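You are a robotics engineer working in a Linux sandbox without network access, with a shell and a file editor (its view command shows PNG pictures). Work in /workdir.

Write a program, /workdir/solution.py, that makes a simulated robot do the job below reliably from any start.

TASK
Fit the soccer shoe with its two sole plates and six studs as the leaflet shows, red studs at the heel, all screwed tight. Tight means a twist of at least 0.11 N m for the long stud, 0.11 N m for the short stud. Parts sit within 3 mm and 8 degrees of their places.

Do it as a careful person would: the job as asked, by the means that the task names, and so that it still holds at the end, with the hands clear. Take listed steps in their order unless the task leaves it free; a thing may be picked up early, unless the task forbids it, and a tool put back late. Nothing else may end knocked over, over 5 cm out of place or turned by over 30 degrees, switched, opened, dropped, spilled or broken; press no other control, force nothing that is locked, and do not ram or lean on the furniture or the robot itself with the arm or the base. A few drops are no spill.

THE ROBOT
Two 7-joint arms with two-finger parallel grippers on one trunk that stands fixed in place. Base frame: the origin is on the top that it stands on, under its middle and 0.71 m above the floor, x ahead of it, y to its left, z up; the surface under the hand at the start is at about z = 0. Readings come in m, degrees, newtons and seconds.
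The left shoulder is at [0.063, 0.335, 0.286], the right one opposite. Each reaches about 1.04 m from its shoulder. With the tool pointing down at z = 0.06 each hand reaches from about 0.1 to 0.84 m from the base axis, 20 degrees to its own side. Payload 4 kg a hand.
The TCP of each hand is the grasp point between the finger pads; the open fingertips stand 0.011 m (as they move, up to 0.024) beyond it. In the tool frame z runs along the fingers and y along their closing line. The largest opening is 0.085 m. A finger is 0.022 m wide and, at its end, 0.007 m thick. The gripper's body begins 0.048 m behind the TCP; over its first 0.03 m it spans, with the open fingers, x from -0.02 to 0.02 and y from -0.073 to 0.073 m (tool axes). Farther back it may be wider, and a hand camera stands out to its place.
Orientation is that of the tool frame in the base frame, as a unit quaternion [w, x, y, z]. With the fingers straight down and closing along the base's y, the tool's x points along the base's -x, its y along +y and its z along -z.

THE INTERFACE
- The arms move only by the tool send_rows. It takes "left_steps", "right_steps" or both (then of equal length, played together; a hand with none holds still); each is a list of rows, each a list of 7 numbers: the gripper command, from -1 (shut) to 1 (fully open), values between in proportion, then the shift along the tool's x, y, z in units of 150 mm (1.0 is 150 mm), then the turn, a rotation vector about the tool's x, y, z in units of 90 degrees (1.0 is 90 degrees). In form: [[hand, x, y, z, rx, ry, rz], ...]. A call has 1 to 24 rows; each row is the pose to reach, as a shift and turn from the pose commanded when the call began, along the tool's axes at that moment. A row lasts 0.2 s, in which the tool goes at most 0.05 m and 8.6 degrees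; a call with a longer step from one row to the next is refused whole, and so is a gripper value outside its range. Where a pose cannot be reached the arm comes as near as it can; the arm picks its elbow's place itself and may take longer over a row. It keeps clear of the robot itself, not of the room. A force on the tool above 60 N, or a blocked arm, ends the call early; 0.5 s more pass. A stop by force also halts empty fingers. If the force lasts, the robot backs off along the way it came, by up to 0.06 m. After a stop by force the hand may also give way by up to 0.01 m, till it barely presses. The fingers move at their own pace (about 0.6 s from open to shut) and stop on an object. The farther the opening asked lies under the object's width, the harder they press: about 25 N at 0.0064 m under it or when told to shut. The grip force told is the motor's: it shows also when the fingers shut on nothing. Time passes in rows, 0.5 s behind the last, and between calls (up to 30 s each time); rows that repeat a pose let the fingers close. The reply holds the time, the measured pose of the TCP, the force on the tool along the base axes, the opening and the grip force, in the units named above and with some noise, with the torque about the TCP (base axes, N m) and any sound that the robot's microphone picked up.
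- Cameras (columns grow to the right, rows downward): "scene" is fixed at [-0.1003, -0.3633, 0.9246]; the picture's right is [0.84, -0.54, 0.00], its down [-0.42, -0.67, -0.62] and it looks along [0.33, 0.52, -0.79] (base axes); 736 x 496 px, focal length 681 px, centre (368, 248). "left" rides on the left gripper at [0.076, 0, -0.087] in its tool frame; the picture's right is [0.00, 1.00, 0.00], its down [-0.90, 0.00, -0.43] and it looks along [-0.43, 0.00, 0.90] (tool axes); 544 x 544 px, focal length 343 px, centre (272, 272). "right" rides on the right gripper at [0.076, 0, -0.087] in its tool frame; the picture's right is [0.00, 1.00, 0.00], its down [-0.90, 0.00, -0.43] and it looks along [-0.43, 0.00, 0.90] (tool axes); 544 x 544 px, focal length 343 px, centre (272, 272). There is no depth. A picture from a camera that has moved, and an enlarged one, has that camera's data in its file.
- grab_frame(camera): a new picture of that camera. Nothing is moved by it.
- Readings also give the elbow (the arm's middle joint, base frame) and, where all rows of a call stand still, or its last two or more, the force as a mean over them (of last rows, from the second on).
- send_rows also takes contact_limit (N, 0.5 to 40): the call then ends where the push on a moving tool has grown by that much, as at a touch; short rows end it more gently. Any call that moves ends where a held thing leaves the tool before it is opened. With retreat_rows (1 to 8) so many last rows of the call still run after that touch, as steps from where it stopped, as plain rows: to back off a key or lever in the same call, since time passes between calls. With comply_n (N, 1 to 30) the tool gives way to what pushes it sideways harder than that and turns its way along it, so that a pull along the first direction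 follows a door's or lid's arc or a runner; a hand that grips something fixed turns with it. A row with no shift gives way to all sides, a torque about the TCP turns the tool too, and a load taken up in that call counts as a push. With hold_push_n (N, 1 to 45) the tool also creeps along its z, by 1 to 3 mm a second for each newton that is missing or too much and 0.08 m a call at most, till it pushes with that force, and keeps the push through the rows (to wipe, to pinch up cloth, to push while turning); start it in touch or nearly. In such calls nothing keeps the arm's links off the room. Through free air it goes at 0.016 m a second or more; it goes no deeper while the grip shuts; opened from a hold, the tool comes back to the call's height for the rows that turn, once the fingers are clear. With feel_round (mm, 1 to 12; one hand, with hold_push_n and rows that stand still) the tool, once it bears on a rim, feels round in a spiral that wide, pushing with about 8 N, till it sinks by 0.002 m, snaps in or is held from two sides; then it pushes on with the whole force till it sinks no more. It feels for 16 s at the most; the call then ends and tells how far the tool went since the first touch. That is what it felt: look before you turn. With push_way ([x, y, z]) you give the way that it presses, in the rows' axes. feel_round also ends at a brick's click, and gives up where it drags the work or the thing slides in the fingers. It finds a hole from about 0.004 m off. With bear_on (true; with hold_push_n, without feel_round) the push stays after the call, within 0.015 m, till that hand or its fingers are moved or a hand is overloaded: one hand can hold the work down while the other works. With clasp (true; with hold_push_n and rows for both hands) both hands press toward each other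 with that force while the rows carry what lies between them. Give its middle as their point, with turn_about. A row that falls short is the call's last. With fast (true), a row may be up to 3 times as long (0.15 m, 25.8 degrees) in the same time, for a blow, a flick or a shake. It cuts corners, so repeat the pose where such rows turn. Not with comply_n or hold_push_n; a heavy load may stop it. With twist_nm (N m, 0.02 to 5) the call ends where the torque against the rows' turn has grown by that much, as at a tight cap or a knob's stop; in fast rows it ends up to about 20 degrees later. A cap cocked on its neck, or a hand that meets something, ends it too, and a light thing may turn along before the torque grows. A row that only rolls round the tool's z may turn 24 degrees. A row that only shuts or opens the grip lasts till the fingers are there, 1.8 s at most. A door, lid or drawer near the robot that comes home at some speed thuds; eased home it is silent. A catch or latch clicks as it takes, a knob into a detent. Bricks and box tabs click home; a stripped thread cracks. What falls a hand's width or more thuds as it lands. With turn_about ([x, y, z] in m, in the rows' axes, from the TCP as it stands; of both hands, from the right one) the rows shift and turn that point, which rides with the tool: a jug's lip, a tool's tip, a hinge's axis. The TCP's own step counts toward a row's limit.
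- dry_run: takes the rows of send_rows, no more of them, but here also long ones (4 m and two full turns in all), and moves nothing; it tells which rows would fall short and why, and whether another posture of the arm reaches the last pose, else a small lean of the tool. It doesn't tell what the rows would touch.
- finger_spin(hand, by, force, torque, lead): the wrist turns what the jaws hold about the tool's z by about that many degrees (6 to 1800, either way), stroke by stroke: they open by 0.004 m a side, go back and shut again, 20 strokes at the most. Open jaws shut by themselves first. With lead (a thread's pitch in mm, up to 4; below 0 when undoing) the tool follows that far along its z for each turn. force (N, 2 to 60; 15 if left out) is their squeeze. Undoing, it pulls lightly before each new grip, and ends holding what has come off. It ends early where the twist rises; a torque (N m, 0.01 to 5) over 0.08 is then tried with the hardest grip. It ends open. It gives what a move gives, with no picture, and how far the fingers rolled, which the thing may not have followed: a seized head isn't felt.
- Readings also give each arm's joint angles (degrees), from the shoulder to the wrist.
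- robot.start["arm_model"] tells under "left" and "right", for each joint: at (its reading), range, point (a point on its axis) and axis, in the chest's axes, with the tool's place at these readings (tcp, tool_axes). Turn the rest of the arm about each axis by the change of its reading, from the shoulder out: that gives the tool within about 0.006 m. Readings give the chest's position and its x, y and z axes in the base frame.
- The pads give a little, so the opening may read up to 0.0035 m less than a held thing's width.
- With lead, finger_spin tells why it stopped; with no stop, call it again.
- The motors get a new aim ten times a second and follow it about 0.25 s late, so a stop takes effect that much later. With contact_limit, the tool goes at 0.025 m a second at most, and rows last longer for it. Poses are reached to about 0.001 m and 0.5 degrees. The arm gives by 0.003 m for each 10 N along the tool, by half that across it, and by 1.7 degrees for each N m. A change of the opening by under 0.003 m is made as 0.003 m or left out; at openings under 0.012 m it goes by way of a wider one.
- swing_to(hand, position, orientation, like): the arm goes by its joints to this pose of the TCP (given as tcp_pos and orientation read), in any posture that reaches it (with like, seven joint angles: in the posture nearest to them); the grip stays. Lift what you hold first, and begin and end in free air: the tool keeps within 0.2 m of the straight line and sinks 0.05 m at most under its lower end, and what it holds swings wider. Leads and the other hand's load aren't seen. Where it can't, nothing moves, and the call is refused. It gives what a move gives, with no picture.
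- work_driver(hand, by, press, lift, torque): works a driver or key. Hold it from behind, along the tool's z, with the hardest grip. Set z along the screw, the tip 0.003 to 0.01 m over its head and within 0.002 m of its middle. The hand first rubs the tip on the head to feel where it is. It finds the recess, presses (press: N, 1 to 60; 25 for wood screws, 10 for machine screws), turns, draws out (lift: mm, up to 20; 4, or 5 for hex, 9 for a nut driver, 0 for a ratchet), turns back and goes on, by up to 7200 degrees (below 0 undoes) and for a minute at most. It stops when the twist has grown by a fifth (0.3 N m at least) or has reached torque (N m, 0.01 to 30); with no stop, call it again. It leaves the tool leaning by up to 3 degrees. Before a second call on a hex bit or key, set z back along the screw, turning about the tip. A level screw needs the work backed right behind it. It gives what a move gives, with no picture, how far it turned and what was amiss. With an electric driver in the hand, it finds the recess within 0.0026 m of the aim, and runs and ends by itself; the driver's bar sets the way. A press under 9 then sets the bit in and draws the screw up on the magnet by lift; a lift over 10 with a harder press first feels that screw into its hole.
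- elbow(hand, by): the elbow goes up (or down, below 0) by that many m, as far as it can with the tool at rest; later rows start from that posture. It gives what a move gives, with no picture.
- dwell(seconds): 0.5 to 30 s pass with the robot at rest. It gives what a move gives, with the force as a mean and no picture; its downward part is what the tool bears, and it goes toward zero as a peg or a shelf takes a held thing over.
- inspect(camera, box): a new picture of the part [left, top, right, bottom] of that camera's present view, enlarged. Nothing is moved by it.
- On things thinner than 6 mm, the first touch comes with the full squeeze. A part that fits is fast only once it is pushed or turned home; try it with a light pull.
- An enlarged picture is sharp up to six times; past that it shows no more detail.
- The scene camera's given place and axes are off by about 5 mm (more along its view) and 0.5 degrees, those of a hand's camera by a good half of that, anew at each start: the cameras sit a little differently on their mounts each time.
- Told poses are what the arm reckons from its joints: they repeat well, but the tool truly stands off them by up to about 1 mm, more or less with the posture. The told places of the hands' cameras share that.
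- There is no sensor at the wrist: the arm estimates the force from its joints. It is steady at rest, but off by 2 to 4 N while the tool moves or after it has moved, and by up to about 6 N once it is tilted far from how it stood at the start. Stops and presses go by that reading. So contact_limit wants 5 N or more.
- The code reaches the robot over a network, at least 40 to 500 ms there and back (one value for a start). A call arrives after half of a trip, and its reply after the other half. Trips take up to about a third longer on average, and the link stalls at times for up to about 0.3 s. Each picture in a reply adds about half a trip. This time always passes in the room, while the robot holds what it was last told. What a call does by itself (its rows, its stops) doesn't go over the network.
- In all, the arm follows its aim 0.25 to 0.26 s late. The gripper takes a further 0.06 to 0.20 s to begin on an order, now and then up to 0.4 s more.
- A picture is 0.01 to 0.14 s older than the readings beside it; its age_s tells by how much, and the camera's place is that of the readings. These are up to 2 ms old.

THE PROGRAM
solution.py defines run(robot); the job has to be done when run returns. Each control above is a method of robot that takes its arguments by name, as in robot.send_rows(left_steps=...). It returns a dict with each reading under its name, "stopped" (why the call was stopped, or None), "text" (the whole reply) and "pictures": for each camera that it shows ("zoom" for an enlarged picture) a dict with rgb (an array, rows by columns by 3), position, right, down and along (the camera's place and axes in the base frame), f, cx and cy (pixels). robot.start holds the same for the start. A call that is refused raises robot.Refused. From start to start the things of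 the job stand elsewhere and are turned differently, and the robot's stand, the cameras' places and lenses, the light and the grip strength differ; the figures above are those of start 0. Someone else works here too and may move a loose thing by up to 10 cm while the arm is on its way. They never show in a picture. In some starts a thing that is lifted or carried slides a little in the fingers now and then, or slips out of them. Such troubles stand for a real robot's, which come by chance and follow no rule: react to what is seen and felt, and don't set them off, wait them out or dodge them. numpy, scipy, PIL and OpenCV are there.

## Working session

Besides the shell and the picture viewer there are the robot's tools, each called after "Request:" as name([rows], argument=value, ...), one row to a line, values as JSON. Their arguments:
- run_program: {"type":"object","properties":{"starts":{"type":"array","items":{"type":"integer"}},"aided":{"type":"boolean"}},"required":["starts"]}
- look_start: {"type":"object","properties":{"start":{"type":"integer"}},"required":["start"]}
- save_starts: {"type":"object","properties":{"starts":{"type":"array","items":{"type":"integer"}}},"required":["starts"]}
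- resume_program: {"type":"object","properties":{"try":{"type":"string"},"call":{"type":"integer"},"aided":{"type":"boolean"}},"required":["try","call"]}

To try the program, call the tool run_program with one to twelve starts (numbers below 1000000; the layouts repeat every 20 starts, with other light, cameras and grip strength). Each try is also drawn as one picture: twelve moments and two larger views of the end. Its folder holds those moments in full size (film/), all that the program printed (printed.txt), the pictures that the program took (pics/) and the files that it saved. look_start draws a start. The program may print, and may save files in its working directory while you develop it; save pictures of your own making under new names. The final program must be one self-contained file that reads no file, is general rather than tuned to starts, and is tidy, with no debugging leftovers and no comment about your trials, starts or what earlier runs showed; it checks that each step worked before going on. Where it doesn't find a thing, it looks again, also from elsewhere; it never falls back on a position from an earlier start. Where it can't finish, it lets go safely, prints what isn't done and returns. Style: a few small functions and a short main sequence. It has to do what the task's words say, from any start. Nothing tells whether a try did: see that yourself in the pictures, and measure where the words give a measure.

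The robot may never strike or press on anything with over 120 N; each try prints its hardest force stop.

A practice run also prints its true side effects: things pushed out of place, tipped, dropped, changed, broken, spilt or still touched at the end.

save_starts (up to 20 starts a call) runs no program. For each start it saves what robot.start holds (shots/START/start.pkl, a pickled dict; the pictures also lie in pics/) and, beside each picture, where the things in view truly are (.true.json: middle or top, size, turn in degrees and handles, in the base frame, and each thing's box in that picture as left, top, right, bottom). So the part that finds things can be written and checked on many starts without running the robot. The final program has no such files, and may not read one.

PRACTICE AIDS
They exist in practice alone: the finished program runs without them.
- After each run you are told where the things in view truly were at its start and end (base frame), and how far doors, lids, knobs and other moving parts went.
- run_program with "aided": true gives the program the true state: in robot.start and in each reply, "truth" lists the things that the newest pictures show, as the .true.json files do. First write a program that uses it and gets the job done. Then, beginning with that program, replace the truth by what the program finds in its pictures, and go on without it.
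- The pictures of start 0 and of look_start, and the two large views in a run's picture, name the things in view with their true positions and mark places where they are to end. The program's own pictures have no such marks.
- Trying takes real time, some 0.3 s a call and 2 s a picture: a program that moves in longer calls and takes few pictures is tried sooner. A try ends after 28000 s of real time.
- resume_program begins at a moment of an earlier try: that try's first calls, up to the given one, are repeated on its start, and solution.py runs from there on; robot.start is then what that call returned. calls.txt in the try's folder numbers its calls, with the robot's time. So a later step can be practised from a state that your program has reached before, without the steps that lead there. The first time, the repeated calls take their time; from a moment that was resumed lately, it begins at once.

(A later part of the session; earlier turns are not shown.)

```bash
cd /workdir; cat src/c_wfind.py src/c_xstud.py src/d_arm.py
```

```text
# ---------------------------------------------------------------- finding the parts

def bright_spots(picture):
    """Places at the posts' height where the picture shows something small and bright on dark."""
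    grey = np.log(picture.rgb.mean(2) + 12)
    flat, points = picture.level_map(grey, SOLE_TOP + 5 * MM, MM)
    around = cv2.medianBlur(np.uint8(flat * 40), 21) / 40
    excess = cv2.GaussianBlur(flat - around, (0, 0), 2)
    rough = cv2.filter2D(np.abs(flat - around), -1, ring_kernel(8, 11))
    strength = excess - 2 * rough
    peaks = np.argwhere((strength == maximum_filter(strength, 11)) & (strength > 0.08))
    peaks = peaks[np.argsort(-strength[tuple(peaks.T)])[:40]]
    return points[tuple(peaks.T)]


def ring_kernel(inner, outer):
    distance = np.hypot(*np.mgrid[-int(outer):int(outer) + 1, -int(outer):int(outer) + 1])
    kernel = (distance >= inner) & (distance <= outer)
    return kernel / kernel.sum()


def find_shoe(picture):
    """The shoe's pose from the pattern of its six posts, or None."""
    spots = bright_spots(picture) @ [1, 1j, 0]
    pattern = POST_PLACES @ [1, 1j, 0]
    best, pose = 3.3 * MM, None
    for (i, j), (a, b) in itertools.product(((0, 5), (1, 4), (2, 5)), itertools.permutations(spots, 2)):
        turn = (b - a) / (pattern[j] - pattern[i])
        if abs(abs(turn) - 1) < 0.07:
            origin = a - turn * pattern[i]
            misses = np.sort(np.abs((origin + turn * pattern)[:, None] - spots).min(1))
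            miss = np.minimum(misses, 5 * MM)[2:].mean()
            if miss < best:
                best, pose = miss, frame([origin.real, origin.imag, SOLE_TOP], Z * np.angle(turn, deg=True))
    if pose is None:
        return None
    pose = track(ALL_POSTS, pose, [picture], (3, 3, 6, 0.5, 0.5, 2), 4 * MM)
    pose = track(ALL_POSTS, pose, [picture], (3, 3, 6, 0.5, 0.5, 2), 1.5 * MM)
    return pose if agreement(ALL_POSTS, pose, [picture]) > 0.45 else None


def solve_camera(pictures, poses):
    """The camera's correction and the one shoe pose that explain the posts in all these views."""
    marks = POST_PLACES + Z * 5 * MM
    seen = [picture.project(apply(pose, marks)) for picture, pose in zip(pictures, poses)]

    def placed(values):
        return (frame(values[:3] * 4 * MM, values[3:6] * 0.3),
                frame([*(poses[0][:2, 3] + values[6:8] * 20 * MM), SOLE_TOP + values[8] * MM],
                      Z * (heading(poses[0][:3, 0]) + values[9] * 5)))

    def misfit(values):
        correction, shoe = placed(values)
        return np.concatenate([values] + [
            (picture.project(apply(shoe, marks), picture.told @ correction) - pixels).ravel()
            * picture.pixel_size(shoe[:3, 3]) / (0.3 * MM) for picture, pixels in zip(pictures, seen)])

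    return placed(least_squares(misfit, np.zeros(10), loss='soft_l1').x)


def spot_plate(plate, picture, height, wanted):
    """How well a plate at about this height and at a wanted place fits the picture, and its rough pose."""
    flat, points = picture.level_map(picture.orangeness(), height + PLATE_THICKNESS, MM)
    guesses = []
    for level in np.arange(0.25, 1.5, 0.08):
        contours, _ = cv2.findContours(np.uint8(flat > level), cv2.RETR_LIST, cv2.CHAIN_APPROX_SIMPLE)
        for contour in contours:
            (column, row), sides, angle = cv2.minAreaRect(contour)
            excess = np.sort(sides)[::-1] * MM - plate.size
            at = points[int(row), int(column)] - Z * PLATE_THICKNESS if excess.min() > -22 * MM else None
            if (at is not None and abs(excess[0]) < 10 * MM and wanted(at)
                    and all(norm(at - known) > 3 * MM for known, _ in guesses)):
                guesses.append((at, -angle))
    fits = []
    for (at, angle), quarter, tilt in itertools.product(guesses, range(4), (0.1, 8)):
        pose = search(plate, frame(at, Z * (angle + 90 * quarter)), [picture], 12 * MM, step=0.8 * MM)[0]
        pose = track(plate, pose, [picture], (2, 2, 5, tilt, tilt, 3), 3 * MM)
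        fits.append((agreement(plate, pose, [picture]) - tilt / 100, pose))
    return max(fits, key=lambda fit: fit[0], default=(0, None))


def find_plate(plate, guess, pictures, ground):
    """The pose of a plate near this guess, however it is tilted and whichever side is up, or None."""
    tilts, fits = (np.zeros(3), *circle(6) * 15, *circle(8) * 30, *circle(8) * 48), []
    for quarter in (0, 2, 1, 3):
        level = frame(guess[:3, 3], Z * (heading(guess[:3, 0]) + 90 * quarter))
        fits += [reconcile(plate, turned(level, level[:3, 3], tilt), pictures, 12 * MM, (1, 1, 6, 6, 6, 3))
                 for tilt in tilts]
        pose, views = max(fits, key=lambda fit: evidence(plate, *fit))
        if agreement(plate, pose, views) > 0.9:
            break
    if agreement(plate, pose, views) < 0.65:
        return None
    if tilt_of(pose) < 3:
        pose = frame(pose[:3, 3], Z * heading(pose[:3, 0]))
    if all(agreement(plate.lug_top, pose, [view], MM) < 0.5 for view in views):
        pose = pose @ frame(Z * PLATE_THICKNESS, X * 180)
    return settle(plate, pose, pictures, views, ground)

def find_board(pictures, guess):
    """The pose of the work board, from a rough guess."""
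    guesses = [search(BOARD, guess @ frame(turn=Z * turn), pictures, 0.06, step=2 * MM)
               for turn in np.arange(-12, 12.1, 1.5)]
    pose = max(guesses, key=lambda guess: guess[1])[0]
    for reach in (8 * MM, 3 * MM):
        pose = track(BOARD, pose, pictures, (8, 8, 0.01, 0.001, 0.001, 1), reach)
    return pose


def roundness(picture, radius):
    """For each pixel, how well edges run all round it at this radius, as they do round a stud."""
    down, across = np.mgrid[-int(1.3 * radius):int(1.3 * radius) + 1, -int(1.3 * radius):int(1.3 * radius) + 1]
    out = (across + 1j * down + 1e-6) / radius
    band = np.exp(-((np.abs(out) - 0.95) / 0.3) ** 4) / radius / 2 / np.pi

    def gather(kernel):
        return fftconvolve(picture.edges(), kernel[::-1, ::-1], 'same')

    facing = np.abs(out) ** 2 / out ** 2
    halves = [gather(band * facing * (1 + np.cos(np.angle(out) - angle))).real for angle in np.arange(8) * np.pi / 4]
    return cv2.GaussianBlur(np.min(halves, 0) - 0.5 * np.abs(gather(band)), (0, 0), 1.5)


@dataclass(eq=False)
class Sign:
    """How strongly a loose part seems to be at a place."""
    strength: float
    part: object
    at: np.ndarray


def stud_signs(picture, point):
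    """Signs of studs on the level of this point: a red spot, or a round one that shines."""
    radius = STUD_WIDTH / 2 / picture.pixel_size(point)
    colour, grey = picture.orangeness(), np.log(picture.rgb.mean(2) + 12)
    disc, ring = ring_kernel(0, 0.7 * radius), ring_kernel(1.5 * radius, 2 * radius)
    red = cv2.filter2D(colour, -1, disc) - cv2.filter2D(colour, -1, ring)
    shine = np.sqrt(np.abs(cv2.filter2D(grey ** 2, -1, disc) - cv2.filter2D(grey, -1, disc) ** 2))
    metal = roundness(picture, radius) * np.minimum(shine / 0.12, 1) * (red < 0.3)
    for stud, strength in ((RED_STUD, 2 * red - 0.4), (GREY_STUD, metal)):
        for row, column in np.argwhere((strength == maximum_filter(strength, int(3 * radius))) & (strength > 0.25)):
            yield Sign(strength[row, column], stud, picture.on_level((column, row), point[2]))


def stud_guesses(stud, foot, pictures):
    """For each way to lie: its support, and its best pose near this foot point."""
    steps = np.arange(-16, 16.1, 0.5) * MM
    shifts = np.stack(np.meshgrid(steps, steps, [0], indexing='ij'), -1)[:, :, 0]
    for tilt in (0, 24, 48, 70, 90, 112, 140, 160, 180):
        for way in circle(max(1, round(18 * np.sin(np.radians(tilt))))):
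            pose = frame(foot - Z * stud.lowest(frame(turn=way * tilt)), way * tilt)
            scores = [picture.scores(stud, pose, pose[:3, 3] + shifts, 0.6 * MM) for picture in pictures]
            joint = sum(maximum_filter(score, 9) + 0.3 * score for score in scores)
            yield joint.max(), frame(shifts.reshape(-1, 3)[joint.argmax()]) @ pose


def find_stud(stud, foot, pictures, ground):
    """The pose of a stud that rests near this foot point, however it lies, or None."""
    guesses = sorted(stud_guesses(stud, foot, pictures), key=lambda guess: -guess[0])[:10]
    fits = [reconcile(stud, pose, pictures, 3 * MM, (1, 1, 1, 12, 12, 0.01)) for _, pose in guesses]
    pose, views = max(fits, key=lambda fit: evidence(stud, *fit))
    pixels = views[0].project(pose[:3, 3] + circle(24) * 4 * MM)
    red = np.median(map_coordinates(views[0].orangeness(), pixels.T[::-1], order=1)) > 0.5
    if agreement(stud, pose, views) > 0.72 and red == (stud is RED_STUD):
        return settle(stud, pose, pictures, views, ground)
    return None

# ---------------------------------------------------------------- the arms

CLEAR_HEIGHT = 0.25
HOVER = 35 * MM
FULL_OPENING = 0.085
SPARE_OPENING = 10 * MM
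SWIVELS = np.array([0, -12, 12, -24, 24, -36, 36])


class Setback(Exception):
    """A step didn't work out."""


class NoWay(Setback):
    """The robot found no way to a pose."""


def fingertips(opening):
    """How far the fingertips stand beyond the TCP at this opening."""
    return np.sqrt(57.15 ** 2 - (opening / MM / 2 - 5.1) ** 2) * MM - 32.9 * MM


def ball_joint(turns, small):
    """The roll, pitch and roll angles that give these turns, one of the rolls being kept small."""
    matrix = turns.as_matrix()
    first = np.arctan2(matrix[:, 1, 2], matrix[:, 0, 2] + 1e-9)
    rest = (Rotation.from_rotvec(np.outer(-first, Z)) * turns).as_matrix()
    angles = np.degrees([first, np.arctan2(rest[:, 0, 2], rest[:, 2, 2]), np.arctan2(rest[:, 1, 0], rest[:, 1, 1])]).T
    return np.where(np.abs(angles[:, [small]]) > 100, angles * [1, -1, 1] + [180, 0, 180], angles)


def yaw_of(tool):
    return heading(tool[:3, 1]) - 90


def aloft(tool):
    return raised(tool, max(CLEAR_HEIGHT - tool[2, 3], 0))


def alike(pose, other, distance, angle):
    return norm((pose - other)[:3, 3]) < distance and norm(turn_of(inverse(pose) @ other)) < angle


class Arm:
    """One arm with its gripper and camera."""

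    def __init__(self, robot, side):
        self.robot, self.side = robot, side
        self.reply = robot.start
        self.grip, self.load, self.barred, self.tried = 1.0, None, [], []
        model = self.model = robot.start['arm_model'][side]
        joints = np.array([*model['point'][1::2], model['tcp']]) + robot.start['chest position']
        self.shoulder, self.links, self.ranges = joints[0], norm(np.diff(joints, axis=0)), np.array(model['range'])
        mirror = -np.sign(model['axis'][0][2])
        self.senses = np.array([-mirror, 1, mirror, 1, mirror, 1, mirror])
        self.correction = np.eye(4)
        first = Picture(robot.start['pictures'][side], self.correction)
        self.mount, self.focal, self.width = inverse(self.pose) @ first.told, first.focal, first.rgb.shape[1]

    def reading(self, name):
        return np.array(self.reply[f'{self.side}_{name}'])

    @property
    def pose(self):
        pose = frame(self.reading('tcp_pos'))
        pose[:3, :3] = Rotation.from_quat(np.roll(self.reading('orientation'), -1)).as_matrix()
        return pose

    @property
    def opening(self):
        return float(self.reading('gripper_width'))

    def aim_opening(self, opening):
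        """The opening that the next moves ask for."""
        self.grip = float(np.clip(2 * opening / FULL_OPENING - 1, -1, 1))

    def rows(self, poses):
        steps = [inverse(self.pose) @ pose for pose in poses]
        return {f'{self.side}_steps': [[float(v) for v in (self.grip, *step[:3, 3] / 0.15, *turn_of(step) / 90)]
                                       for step in steps]}

    def send(self, poses, **options):
        self.reply = self.robot.send_rows(**self.rows(poses), **options)
        return self.reply['stopped']

    def move(self, *goals, step=0.045, **options):
        """Go straight from goal to goal. Returns why the robot stopped early, if it did."""
        poses, last = [], self.pose
        for goal in goals:
            shift, turn = (inverse(last) @ goal)[:3, 3], turn_of(inverse(last) @ goal)
            count = int(max(norm(shift) / step, norm(turn) / 8.2)) + 1
            poses += [frame(apply(last, shift * k / count) - last[:3, 3]) @ last @ frame(turn=turn * k / count)
                      for k in range(1, count + 1)]
            last = goal
        for first in range(0, len(poses), 24):
            if self.send(poses[first:first + 24], **options):
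                break
        return self.reply['stopped']

    def go(self, *goals, **options):
        """A move that has to arrive."""
        self.move(*goals, **options)
        self.confirm(goals[-1])

    def confirm(self, goal):
        if self.load and not self.holding:
            raise Setback(f'the {self.load.part.name} slipped out of the fingers')
        if not alike(self.pose, goal, 6 * MM, 4):
            raise Setback(f'the {self.side} hand did not get to {goal[:3, 3].round(2)}')

    @property
    def holding(self):
        return self.load is not None and self.opening > self.load.width - 5 * MM

    def set_opening(self, opening):
        self.aim_opening(opening)
        if abs(opening - self.opening) > 2 * MM:
            self.send([self.pose])

    def spin(self, **options):
        self.reply = self.robot.finger_spin(hand=self.side, **options)
        self.aim_opening(self.opening)

    def rest(self, seconds=0.5):
        self.reply = self.robot.dwell(seconds=seconds)

    def pose_at(self, angles):
        """The tool's pose at these joint angles."""
        pose = frame(self.model['tcp'])
        pose[:3, :3] = np.transpose(self.model['tool_axes'])
        for joint in reversed(range(7)):
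            turn = np.multiply(self.model['axis'][joint], angles[joint] - self.model['at'][joint])
            pose = turned(pose, self.model['point'][joint], turn)
        return frame(self.robot.start['chest position']) @ pose

    def postures(self, pose):
        """Joint angles for this pose, near enough to plan with; one row for each of SWIVELS."""
        upper, lower, hand = self.links
        wrist = apply(pose, -Z * hand) - self.shoulder
        bend = np.arccos(np.clip((wrist @ wrist - upper ** 2 - lower ** 2) / (2 * upper * lower), -1, 1))
        lift = np.arccos(wrist[2] / norm(wrist)) - np.arctan2(lower * np.sin(bend), upper + lower * np.cos(bend))
        arm = (Rotation.from_rotvec(np.outer(SWIVELS, wrist / norm(wrist)), degrees=True)
               * Rotation.from_euler('ZY', [np.radians(heading(wrist)), lift]))
        hand = (arm * Rotation.from_euler('Y', bend)).inv() * Rotation.from_matrix(pose[:3, :3])
        angles = np.column_stack([ball_joint(arm, 2), np.full(len(SWIVELS), np.degrees(bend)), ball_joint(hand, 0)])
        return wrap((angles + [0, 0, 0, 0, 0, 0, 180]) * self.senses)

    def posture(self, pose):
        """The easiest posture for this pose, and its strain: 1 where a joint is at its end."""
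        postures = self.postures(pose)
        strains = np.abs((postures - self.ranges.mean(1)) / np.ptp(self.ranges, axis=1) * 2).max(1)
        best = (np.maximum(strains, 0.84) + np.abs(SWIVELS) / 250).argmin()
        return postures[best], strains[best]

    def reaches(self, pose):
        angles, strain = self.posture(pose)
        return strain < 0.95 and angles[3] > 20 and not any(alike(pose, bad, 0.05, 25) for bad in self.barred)

    def repeats(self, pose, distance, angle):
        """How often the hand has tried much the same pose in this step."""
        return sum(alike(pose, other, distance, angle) for other in self.tried)

    def yaw_at(self, point, wrist_turn=0.0):
        """The hand's yaw over this point that has the last joint turned so far from its middle."""
        return heading(point - self.shoulder) + 180 - wrist_turn * self.senses[6]

    @property
    def wrist_turn(self):
        return self.reading('joint angles')[6]

    def can_go(self, goal):
        """Whether the robot itself finds the straight way to the goal within reach."""
        return 'fall short' not in self.robot.dry_run(**self.rows([goal]))['text']

    def waypoints(self, start, goal):
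        """Poses that keep a swing from these joint angles from sagging or from bulging out ahead."""
        path = [self.pose_at(angles) for angles in np.linspace(start, self.posture(goal)[0], 13)]
        front, bottom = max(path[0][0, 3], path[-1][0, 3], 0.38), min(path[0][2, 3], path[-1][2, 3], CLEAR_HEIGHT)
        fixes = np.array([(min(front - pose[0, 3], 0), 0, max(bottom - pose[2, 3], 0)) for pose in path])
        worst = norm(fixes).argmax()
        via = frame(fixes[worst] * 1.25) @ path[worst]
        return [via] if norm(fixes[worst]) > 0.018 and self.reaches(via) else []

    def swing(self, goal):
        """To a pose in free air, by the joints, which also brings the elbow back on top."""
        for pose in (*self.waypoints(self.reading('joint angles'), goal), goal):
            try:
                self.reply = self.robot.swing_to(
                    hand=self.side, position=pose[:3, 3].tolist(), like=self.posture(pose)[0].tolist(),
                    orientation=np.roll(Rotation.from_matrix(pose[:3, :3]).as_quat(), 1).tolist())
            except self.robot.Refused:
                continue
            self.confirm(pose)
        return alike(self.pose, goal, 6 * MM, 4)

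    def rise(self):
        """Straight up to the clear height; at the end of its reach the arm also draws in."""
        for share in (0, 0.1):
            if self.pose[2, 3] < CLEAR_HEIGHT - 0.015:
                self.move(frame((self.shoulder - self.pose[:3, 3]) * [share, share, 0]) @ aloft(self.pose))
                self.confirm(self.pose)
        if self.pose[2, 3] < CLEAR_HEIGHT - 0.015:
            raise Setback(f'the {self.side} hand did not get up')

    def travel(self, goal, **options):
        """Up, across and down to the goal. A pose that the robot refuses is not planned again."""
        self.rise()
        ahead = self.shoulder * [1, 0.6, 1] + [0.25, 0, 0.08]
        detour = tool_pose(ahead, self.yaw_at(ahead, np.clip(self.wrist_turn, -100, 100)))
        across = self.swing(aloft(goal)) or (self.swing(detour) and self.swing(aloft(goal)))
        if not across or (goal[2, 3] < CLEAR_HEIGHT and not self.can_go(goal)):
            self.barred.append(aloft(goal))
            raise NoWay(f'the {self.side} hand found no way to {goal[:3, 3].round(2)}')
        if goal[2, 3] < CLEAR_HEIGHT:
            self.go(goal, **options)

    def park(self):
        """Out to the arm's own side, where it leaves the bench and the view free."""
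        at = np.array([*self.shoulder[:2] + [0.26, 0.2 * np.sign(self.shoulder[1])], 0.33])
        if norm(self.pose[:3, 3] - at) > 0.02:
            self.travel(tool_pose(at, self.yaw_at(at, np.clip(self.wrist_turn, -100, 100))))

    def viewpoint(self, target, yaw, lean, distance):
        """The pose that has the target this far off in the free upper part of the picture."""
        pose = tool_pose((0, 0, 0), yaw, lean)
        return frame(target - apply(pose @ self.mount, np.array([0, -0.2, 0.98]) * distance)) @ pose

    def look(self, points=None, margin=0.0):
        """A picture from this hand, enlarged round the points if there are any."""
        if points is None:
            return Picture(self.robot.grab_frame(camera=self.side)['pictures'][self.side], self.correction)
        seen = apply(inverse(self.pose @ self.mount @ self.correction), np.atleast_2d(points))
        pixels = seen[:, :2] / seen[:, 2:] * self.focal + self.width / 2
        size = np.ptp(pixels, axis=0).max() + 2 * margin * self.focal / seen[:, 2].min()
        size = int(np.clip(size, self.width / 6 + 1, self.width))
        left, top = (int(v) for v in np.clip((pixels.min(0) + pixels.max(0) - size) / 2, 0, self.width - size))
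        reply = self.robot.inspect(camera=self.side, box=[left, top, left + size, top + size])
        return Picture(reply['pictures']['zoom'], self.correction)

    def pose_in(self, picture):
        """Where the tool stood when this picture was taken."""
        return picture.told @ inverse(self.mount)
```

```bash
cd /workdir; cat src/e_room.py src/f_bench.py src/g_hand.py
```

```text
# ---------------------------------------------------------------- room for the hand

@functools.cache
def hand_points(opening):
    """Points that fill the hand's outline at this opening, in the tool's frame."""
    half, tip = opening / MM / 2, fingertips(opening) / MM
    boxes = [(-11, 11, half, half + 7.5, tip - 38, tip), (-8, 8, half, half + 14.5, tip - 42, tip - 5),
             (-14, 14, half, half + 31, tip - 60, tip - 42), (-20, 20, 20, 60, -55, tip - 60),
             (-20, 20, 20, 64 + half / 4, -90, -55), (62, 99, 0, 14, -116, -83), (-54, -40, 0, 20, -121, -81),
             (50, 73, 0, 46, -178, -143)]
    points = []
    for box in boxes:
        sides = [np.linspace(low, high, int((high - low) / 11) + 2) for low, high in zip(box[::2], box[1::2])]
        grid = np.array(list(itertools.product(*sides)))
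        points += [grid, grid * [1, -1, 1]]
    points += [circle(16) * (38 if back < 200 else 48) - Z * back for back in range(92, 340, 22)]
    return np.vstack(points) * MM


def headroom(tool, width, ground):
    """How far the hand may sink as it takes or leaves a thing this wide; its body stays well clear."""
    points = np.vstack([hand_points(width), hand_points(width + SPARE_OPENING)])
    placed = apply(tool, points)
    return (placed[:, 2] - ground(placed) - 6 * MM * (points[:, 2] < -0.02)).min()


def strip(pose, start, end, radius, top, bottom=-1):
    """An obstacle: all within radius of a line in a pose's own level, between two heights."""
    return [*apply(pose, [*start, 0])[:2], *apply(pose, [*end, 0])[:2], radius, top, bottom]


def pillar(at, radius, top):
    return strip(np.eye(4), at[:2], at[:2], radius, top)


def shoe_strips(shoe, hollow=False):
    """The shoe with all that lies under it, or if hollow the shoe and its column alone."""
    column = [pillar(apply(shoe, -X * 0.085), *size) for size in ((0.022, 0.1), (0.03, 0.024))]
    parts = ((-0.106, 0, 0.041, 0.06), (0.03, 0.075, 0.054, 0.08), (0.1, 0.108, 0.038, 0.095))
    return column + [strip(shoe, (start, 0), (end, 0), radius, SOLE_TOP + 0.022, bottom if hollow else -1)
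                     for start, end, radius, bottom in parts]


def stand_strips(shoe):
    return [strip(shoe, (-0.113, side), (0.085, side), 0.025, STAND_TOP) for side in (-0.031, 0.031)]


def lug_strip(shoe, plate):
    radius = plate.lug_size.min() / 2
    middle, half = plate.handle[:2], plate.lug_size / 2 - radius
    return strip(shoe @ plate.seat, middle - half, middle + half, radius, SOLE_TOP + LUG_TOP)


def clearance(points, obstacles):
    """For each point, how far it is from the nearest obstacle."""
    obstacles = np.array(obstacles)
    start, line = obstacles[:, 0] + 1j * obstacles[:, 1], (obstacles[:, 2:4] - obstacles[:, :2]) @ [1, 1j]
    offset = (points[..., :2] @ [1, 1j])[..., None] - start
    share = np.clip((offset * line.conj()).real / (np.abs(line) ** 2 + 1e-12), 0, 1)
    upright = np.maximum(points[..., 2:] - obstacles[:, 5], obstacles[:, 6] - points[..., 2:])
    return np.maximum(np.abs(offset - share * line) - obstacles[:, 4], upright).min(-1)


# ---------------------------------------------------------------- the bench

@dataclass(eq=False)
class Plan:
    """A way to do something: where an arm goes first, with what opening, and what follows there."""
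    merit: float
    arm: Arm
    pose: np.ndarray
    opening: float
    then: object = None


class Bench:
    """The two arms and what is known of the things before them."""

    def __init__(self, robot):
        self.arms = [Arm(robot, side) for side in ('left', 'right')]
        self.shoe, self.board = None, None
        self.shoe_by_arm, self.loose, self.fitted, self.started = {}, [], [], set()
        self.daring = 0.0

    def use(self, arm):
        """Make this the working arm; the other one gets out of its way."""
        self.arm, self.shoe = arm, self.shoe_by_arm.get(arm, self.shoe)
        for other in self.arms:
            if other is not arm:
                other.park()
        return arm

    def follow(self, plans, purpose):
        """Set out on the best plan for which the robot finds a way; returns that plan.

        If there is none, later plans may reach farther toward the back of the bench.
        There, and close to the shoe, the hand feels its way down.
        """
        for plan in sorted(plans, key=lambda plan: -plan.merit):
            if plan.merit > -np.inf and plan.arm.reaches(aloft(plan.pose)):
                gap = clearance(apply(plan.pose, hand_points(plan.opening)), shoe_strips(self.shoe)).min()
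                self.use(plan.arm).rise()
                plan.arm.set_opening(plan.opening)
                plan.arm.tried.append(plan.pose)
                with contextlib.suppress(NoWay):
                    plan.arm.travel(plan.pose, **{'contact_limit': 10} if self.daring or gap < 0.02 else {})
                    return plan
        self.daring += 0.025
        raise Setback(f'there is no {purpose} within reach')

    def post(self, number):
        return apply(self.shoe, POST_PLACES[number])

    def shift_shoe(self, by):
        """The shoe stands loose and may creep while it is worked on."""
        self.shoe_by_arm = {arm: frame(by * [1, 1, 0]) @ shoe for arm, shoe in self.shoe_by_arm.items()}
        self.shoe = self.shoe_by_arm[self.arm]

    def note(self, sign):
        if all(norm(known.at - sign.at) > 12 * MM or known.strength < sign.strength for known in self.loose):
            self.forget(sign.at, 12 * MM)
            self.loose.append(sign)

    def forget(self, at, radius):
        self.loose = [known for known in self.loose if norm(known.at - at) > radius]

    def on_sole(self, points):
        return (points[..., 2] > SOLE_TOP - 0.02) & (clearance(points * [1, 1, 0], shoe_strips(self.shoe)) < 0)

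    def ground(self, points):
        """The height of what lies under these points."""
        plates = sum(plate.covers(self.shoe @ plate.seat, points) for plate in self.fitted)
        stand = clearance(points * [1, 1, 0], stand_strips(self.shoe)) < 0
        return np.select([self.on_sole(points), stand, BOARD.covers(self.board, points)],
                         [SOLE_TOP + PLATE_THICKNESS * plates, STAND_TOP, BOARD_TOP])

    def fittings(self, near):
        """What stands up from the sole, save a bare post at this point."""
        studs = [pillar(self.post(number), 9 * MM, SOLE_TOP + 25 * MM) for number in self.started]
        posts = [pillar(post, 2.5 * MM, SOLE_TOP + 10 * MM) for post in apply(self.shoe, POST_PLACES)
                 if norm((post - near)[:2]) > 7 * MM]
        return studs + posts + [lug_strip(self.shoe, plate) for plate in self.fitted]

    def obstacles(self, near=-Z, hollow=False):
        """All that a hand working at this point has to keep off; the thing at the point is left out."""
        shoe = shoe_strips(self.shoe, hollow) + ([] if hollow else stand_strips(self.shoe))
        robot = [pillar((0, 0), 0.048, 0.05), strip(np.eye(4), (-0.1, 0), (0.025, 0), 0.035, 0.11),
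                 pillar((-0.03, 0), 0.035, 1)]
        for foot in (frame(arm.shoulder) for arm in self.arms):
            robot += [strip(foot, (-0.025, 0), (0, 0), 0.047, 0.4),
                      strip(foot, (0, 0), (0, 0), 0.065, 0.4, 0.2 if hollow else -1)]
        back = frame(X * (max(self.shoe[0, 3] + 0.11, near[0] + 0.045) + self.daring + 1))
        clutter = [strip(back, (far, -2), (far, 2), 1, top) for far, top in ((0, 0.17), (0.04, 0.25), (0.08, 0.4))]
        studs = [pillar(sign.at, 8 * MM, sign.at[2] + 0.015) for sign in self.loose
                 if sign.strength > 0.7 and norm(sign.at - near) > 0.014]
        return (self.fittings(near) if self.on_sole(near) else shoe) + robot + clutter + studs

    def room(self, tool, opening, near=-Z):
        """The least gap between the hand and its surroundings, as it comes straight down to this pose."""
        return clearance(apply(tool, hand_points(opening)), self.obstacles(near)).min()

    def room_to_grasp(self, grasp, opening, near):
        """The same as it comes down to hover and goes on along its fingers, under the shoe if need be."""
        points = np.vstack([apply(backed(grasp, by), hand_points(opening)) for by in (0, HOVER / 3)])
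        return min(clearance(points, self.obstacles(near, hollow=True)).min(),
                   self.room(backed(grasp, HOVER), opening, near))

    def ease(self, arm, *poses):
        """A plan's merit apart from room: no change of arms, short swings, all joints well within their range."""
        if not all(arm.reaches(pose) and arm.reaches(aloft(pose)) for pose in poses):
            return -np.inf
        postures = [arm.reading('joint angles'), *(arm.posture(aloft(pose))[0] for pose in poses[:2])]
        swings = np.abs(np.diff(postures, axis=0)).max(1)
        strain = sum(arm.posture(pose)[1] ** 6 for pose in poses)
        return 3 * (arm is self.arm) - 8 * strain - swings[0] / 80 - swings[1:].sum() / 40

    def hidden(self, point, eye, radius=0.0, margin=4 * MM):
        """The share of a place that is not free, or has something tall between it and the eye."""
        ends = point + circle(6 if radius else 1)[:, None] * radius
        sights = ends + np.linspace(0, 1, 40)[:, None] ** 2 * (eye - ends)
        return np.mean(clearance(sights, self.obstacles(point, hollow=True)).min(1) < margin)

    def view_plans(self, target, leans, distance, radius):
        ways = ((0, 1), (-16, 1), (16, 1), (30, 1), (14, 1.3), (28, 1.3), (43, 1), (43, 0.75), (56, 0.75))
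        for arm, yaw, (slant, farther) in itertools.product(self.arms, range(0, 360, 15), ways):
            poses = [arm.viewpoint(target, yaw, min(lean + slant, max(21, slant - 10)), distance * farther)
                     for lean in leans]
            if all(self.room(pose, FULL_OPENING, target) > 0.01 for pose in poses):
                hidden = sum(self.hidden(target, apply(pose, arm.mount[:3, 3]), radius) for pose in poses)
                merit = self.ease(arm, *poses) - 30 * hidden - abs(slant) / 3 - 30 * abs(farther - 1)
                yield Plan(merit - 8 * arm.repeats(poses[0], 0.15, 40), arm, poses[0], FULL_OPENING, poses[1:])

    def watch(self, target, leans, distance, radius=0.0):
        """Take the easiest hand through views of the target; yields its arm at each of them."""
        plan = self.follow(self.view_plans(target, leans, distance, radius), f'view of {target.round(2)}')
        yield plan.arm
        for pose in plan.then:
            plan.arm.travel(pose)
            yield plan.arm

    def two_views(self, target, margin, radius=0.0):
        return [arm.look(target, margin) for arm in self.watch(target, (-31, 3), 0.35, radius)]

    def lookouts(self):
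        """Spots that cover the bench: before the shoe, beside it, under it, far out and round the robot's feet."""
        steps = ((-0.14, 0.18), (-0.14, -0.18), (0.02, -0.2), (0.02, 0.2), (-0.14, 0), (-0.02, 0.02), (0, 0.13),
                 (0, -0.11), (-0.1, 0.42), (-0.1, -0.42))
        spots = [*(self.shoe[:2, 3] + steps), *((0.03, side) for side in (0.16, -0.16, 0.48, -0.48))]
        return [np.array([*spot, 0.01]) for spot in spots]

    @property
    def sole(self):
        return self.shoe[:3, 3] + Z * 0.01


def spot_shoe(bench):
    """The shoe's rough pose, looked for from one place after another."""
    arm = bench.use(bench.arms[0])
    for x, y, yaw in ((0.33, 0.05, 0), (0.3, -0.1, 0), (0.33, 0.2, 30), (0.25, 0.05, 90), (0.38, 0, 0)):
        arm.travel(tool_pose((x, y, 0.4), yaw))
        shoe = find_shoe(arm.look())
        if shoe is not None:
            return shoe
    raise Setback('the shoe was not found')


def calibrate(bench, arm):
    """Learn how this hand's camera really sits, and the shoe's pose, from views of the posts."""
    bench.use(arm)
    middle, posts = apply(bench.shoe, -X * 0.024), apply(bench.shoe, POST_PLACES)
    side = 1 if arm.wrist_turn > 0 else -1
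    pictures, poses, mounts = [], [], []
    for turn, lean in ((100, 12), (35, -25), (-35, 0), (-100, -15), (-60, 8), (0, -12), (70, -5)):
        view = arm.viewpoint(middle, arm.yaw_at(middle, side * turn), lean, 0.26)
        if len(pictures) < 4 and arm.reaches(aloft(view)) and arm.reaches(view):
            arm.travel(view)
            arm.rest()
            picture = arm.look(posts, 0.025)
            mounts.append(inverse(arm.mount) @ inverse(arm.pose) @ picture.told)
            pose = find_shoe(picture)
            if pose is not None and alike(pose, bench.shoe, 18 * MM, 4):
                pictures.append(picture)
                poses.append(pose)
    if len(pictures) < 3:
        raise Setback(f'the {arm.side} camera did not see the posts well')
    arm.mount = arm.mount @ frame(np.mean(mounts, 0)[:3, 3], np.mean([turn_of(mount) for mount in mounts], 0))
    arm.correction, bench.shoe = solve_camera(pictures, poses)
    bench.shoe_by_arm[arm] = bench.shoe


def locate_shoe(bench):
    bench.shoe, bench.shoe_by_arm = spot_shoe(bench), {}
    for arm in bench.arms:
        calibrate(bench, arm)


def weigh_sign(bench, sign, picture):
    """Note a sign that lies on the ground; one that the shoe or the robot may half hide counts for little."""
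    higher = picture.on_level(picture.project(sign.at), sign.at[2] + STAND_TOP)
    if bench.ground(higher) == STAND_TOP:
        sign.at = higher
    if bench.hidden(sign.at, picture.eye):
        sign.strength /= 5
        if bench.on_sole(sign.at) or bench.hidden(sign.at, picture.eye, margin=-12 * MM):
            return
    if sign.at[2] - bench.ground(sign.at) < 0.02:
        bench.note(sign)


def survey(bench, spot):
    """Look over the level round a spot and note the signs of studs; returns the pictures."""
    arm, pictures = next(bench.watch(spot, [-14], 0.45 - spot[2] / 3)), []
    for step in itertools.product((-0.09, 0.09), (-0.09, 0.09), [0]):
        pictures.append(arm.look(spot + step, 0.125))
        for sign in stud_signs(pictures[-1], spot + step):
            if np.abs(sign.at - spot - step).max() < 0.105:
                weigh_sign(bench, sign, pictures[-1])
    return pictures


def locate_board(bench):
    """Find the work board, which lies under the shoe and along it, and the studs that lie about."""
    bench.board = frame(bench.shoe[:3, 3] * [1, 1, 0] - X * 0.04, Z * heading(bench.shoe[:3, 0]))
    pictures = [picture for spot in bench.lookouts()[:2] for picture in survey(bench, spot)]
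    bench.board = find_board(pictures, bench.board)


# ---------------------------------------------------------------- taking and leaving

MISSES = np.vstack([np.zeros((2, 3)), circle(4) * 1.5 * MM])


@dataclass
class Load:
    """A part in the fingers: its pose in the tool's frame and its width between the pads."""
    part: object
    held: np.ndarray
    width: float


def grasp_plan(bench, merit, arm, middle, grasp, width, *later):
    """The plan for a grasp and the later poses; one with a hidden view or one that was tried before comes last."""
    hover = backed(grasp, HOVER)
    merit += bench.ease(arm, grasp, *later) if arm.reaches(hover) else -np.inf
    if merit > -np.inf:
        merit -= 30 * arm.repeats(hover, 0.01, 25)
        merit -= 120 * bench.hidden(middle, apply(hover, arm.mount[:3, 3]))
    return Plan(merit, arm, hover, width + SPARE_OPENING, later)


def approach(grasp, width):
    """The poses that lead to a grasp. Where the fingers hardly span the part, one goes first and lines it up."""
    if width + SPARE_OPENING < FULL_OPENING:
        return [grasp]
    pad = Y * FULL_OPENING / 2 + Z * fingertips(FULL_OPENING)
    rolled = grasp @ frame(pad, X * 10) @ frame(-pad)
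    return [rolled @ frame(Y * 4 * MM), rolled @ frame(-Y * 2 * MM), grasp @ frame(-Y * 2 * MM)]


def shut_on(arm, part, pose, poses, width):
    """Feel the way through these poses and shut the fingers on the part that is at pose."""
    for goal in poses:
        arm.move(goal, goal, contact_limit=7)
        if (inverse(goal) @ arm.pose)[2, 3] < -2 * MM:
            raise Setback(f'the fingers met something at the {part.name}')
    arm.move(goal)
    arm.set_opening(0)
    if abs(arm.opening + MM - width) > 3 * MM:
        raise Setback(f'the fingers did not shut on the {part.name}')
    held = inverse(arm.pose) @ pose
    arm.load = Load(part, frame(-Y * apply(held, part.handle)[1]) @ held, width)


def draw_clear(bench):
    """If the hand or its load is under the shoe, back off a little and draw them out."""
    arm = bench.arm
    rim = apply(arm.load.held, arm.load.part.rim) if arm.load else np.array([Z * fingertips(arm.opening)])

    def is_clear(tool):
        points = apply(tool, np.vstack([rim, hand_points(arm.opening)]))
        return clearance(points, shoe_strips(bench.shoe)).min() > 3 * MM

    if arm.pose[2, 3] < SOLE_TOP / 2 and not is_clear(arm.pose):
        lifted = backed(arm.pose, 0.02)
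        for length, way in itertools.product(np.arange(0, 0.1, 0.01), circle(16)):
            tool = frame(way * length) @ lifted
            if is_clear(tool) and bench.room(tool, arm.opening, apply(lifted, rim.mean(0))) > 0:
                return arm.move(lifted, tool, contact_limit=10)


def pick(bench, part, pose, plans):
    """Take the part that was seen at pose, by the best of these plans; returns that plan."""
    plan = bench.follow(plans, f'grip on the {part.name}')
    arm, grasp, width = plan.arm, backed(plan.pose, -HOVER), plan.opening - SPARE_OPENING
    picture = arm.look(pose[:3, 3], part.radius + 10 * MM)
    seen = track(part, search(part, pose, [picture], 4 * MM)[0], [picture], (0.5, 0.5, 0.5, 0.3, 0.3, 1))
    sight = seen[:3, 3] - picture.eye
    seen = frame(sight * (pose - seen)[2, 3] / sight[2]) @ seen
    if agreement(part, seen, [picture]) < 0.5:
        raise Setback(f'the {part.name} is no longer where it was')
    poses = approach(frame((seen - pose)[:3, 3]) @ grasp, width)
    arm.go(backed(poses[0], 22 * MM))
    shut_on(arm, part, seen, poses, width)
    bench.forget(pose[:3, 3], part.radius)
    draw_clear(bench)
    return plan


def visible_part(load):
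    """The held part, less that stretch of a plate's outline which lies behind the fingers."""
    part = copy.copy(load.part)
    if isinstance(part, Plate):
        rim = apply(load.held, part.rim)
        shows = (rim[:, 0] > 0) | (np.abs(rim[:, 1]) > load.width / 2 + 20 * MM)
        part.rim, part.outward = part.rim[shows], part.outward[shows]
    return part


def slid_pose(part, expected, tool, picture):
    """The best fit for a held part that may have slid and turned between the pads."""
    handle = apply(expected, part.handle)
    sight = (handle - picture.eye) / norm(handle - picture.eye)
    guesses = [search(part, frame(sight * depth * MM) @ turned(expected, handle, tool[:3, 1] * turn), [picture],
                      10 * MM, [np.cross(sight, tool[:3, 1])]) for depth in (0, -4, 4) for turn in range(-28, 29, 4)]
    fits = []
    for pose, _ in sorted(guesses, key=lambda guess: -guess[1])[:6]:
        for reach in (MM + part.radius / 25, 0.8 * MM):
            pivot = frame(apply(pose, part.handle) - tool[:3, 3]) @ tool
            pose = track(part, pose, [picture], (2, 1, 2, 2, 4, 1.3), reach, pivot)
        slide = inverse(expected) @ pose
        fits.append((evidence(part, pose, [picture]) - norm(slide[:3, 3]) / (2 * MM) - norm(turn_of(slide)) / 6, pose))
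    return max(fits, key=lambda fit: fit[0])[1]


def check_load(arm, *also):
    """See how the load sits in the fingers now; returns the picture, which also shows these points."""
    part, middle = visible_part(arm.load), (arm.pose @ arm.load.held)[:3, 3]
    picture = arm.look([middle, *also], part.radius + 8 * MM)
    tool = arm.pose_in(picture)
    seen = expected = tool @ arm.load.held
    for reach in (MM + part.radius / 25, 0.8 * MM):
        seen = track(part, seen, [picture], (1, 1, 0.01, 0.01, 0.01, 1), reach)
    slid = slid_pose(part, expected, tool, picture)
    share = 0.85 if abs((seen - expected)[:3, 3] @ tool[:3, 0]) < MM else 1.03
    if evidence(part, seen, [picture]) < share * evidence(part, slid, [picture]):
        seen = slid
    if agreement(part, seen, [picture]) < 0.5:
        raise Setback(f'the {part.name} sits askew in the fingers')
    arm.load.held = inverse(tool) @ seen
    return picture


def let_go(arm):
    """Open the fingers just enough to be clear of what they held."""
    arm.set_opening(max(arm.opening, STUD_WIDTH) + SPARE_OPENING)
    arm.load = None


def landings(load):
    """For each lean of the hand over level ground: how well the load comes to rest, and the tool's offset."""
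    for lean in (-62, -55, -48, -40, -30, -20, -10, 0, 10, 20, 30, 40):
        tool = tool_pose((0, 0, 0), 0, lean)
        pose = tool @ load.held
        drop = max(load.part.lowest(pose) - headroom(tool, load.width, level_ground), 0)
        tilt = tilt_of(pose)
        merit = -tilt / 5 if tilt < 30 else -15 - abs(tilt - 90) / 3 if 70 < tilt < 106 else -50
        foot = [*pose[:2, 3], load.part.lowest(pose) - drop]
        yield merit - 0.8 * drop / MM - abs(lean) / 20, frame(-np.array(foot)) @ tool


def free_spots(bench, part):
    """Places on the board with room all round for this part, or else with the most room."""
    half = BOARD.size / 2 - part.radius / 2 - 0.025
    steps = itertools.product(np.linspace(-half[0], half[0], 13), np.linspace(-half[1], half[1], 7), [BOARD_TOP])
    spots = apply(bench.board, list(steps))
    room = clearance(spots, bench.obstacles())
    return spots[room > min(part.radius + 0.035, np.sort(room)[-9])]


def put_plans(bench, arm, load):
    """Ways for this arm to leave the load on the board, as upright as it can be got and handy for both arms."""
    ways = sorted(landings(load), key=lambda landing: -landing[0])[:3]
    for spot in free_spots(bench, load.part):
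        awkward = sum(not other.reaches(aloft(tool_pose(spot, other.yaw_at(spot)))) for other in bench.arms)
        for (merit, offset), yaw in itertools.product(ways, range(0, 360, 30)):
            tool = frame(spot, Z * yaw) @ offset
            room = bench.room(tool, load.width + SPARE_OPENING)
            if room > 0.01:
                yield Plan(merit + min(room, 0.03) / 0.01 + bench.ease(arm, tool) - 9 * awkward,
                           arm, raised(tool, 15 * MM), 0)


def put_down(bench):
    """Set the load down on a free spot of the board."""
    arm = bench.arm
    plan = bench.follow(put_plans(bench, arm, arm.load), f'free spot for the {arm.load.part.name}')
    arm.move(raised(plan.pose, -16 * MM), contact_limit=6, step=3 * MM)
    bench.note(Sign(3, arm.load.part, (arm.pose @ arm.load.held)[:3, 3]))
    let_go(arm)
    arm.rest()
    arm.go(raised(arm.pose, 0.03))


def free_hand(bench):
    """Leave what is still held and lift the hand clear."""
    if not bench.arm.holding:
        let_go(bench.arm)
    draw_clear(bench)
    if bench.arm.holding:
        put_down(bench)
    bench.arm.rise()
```

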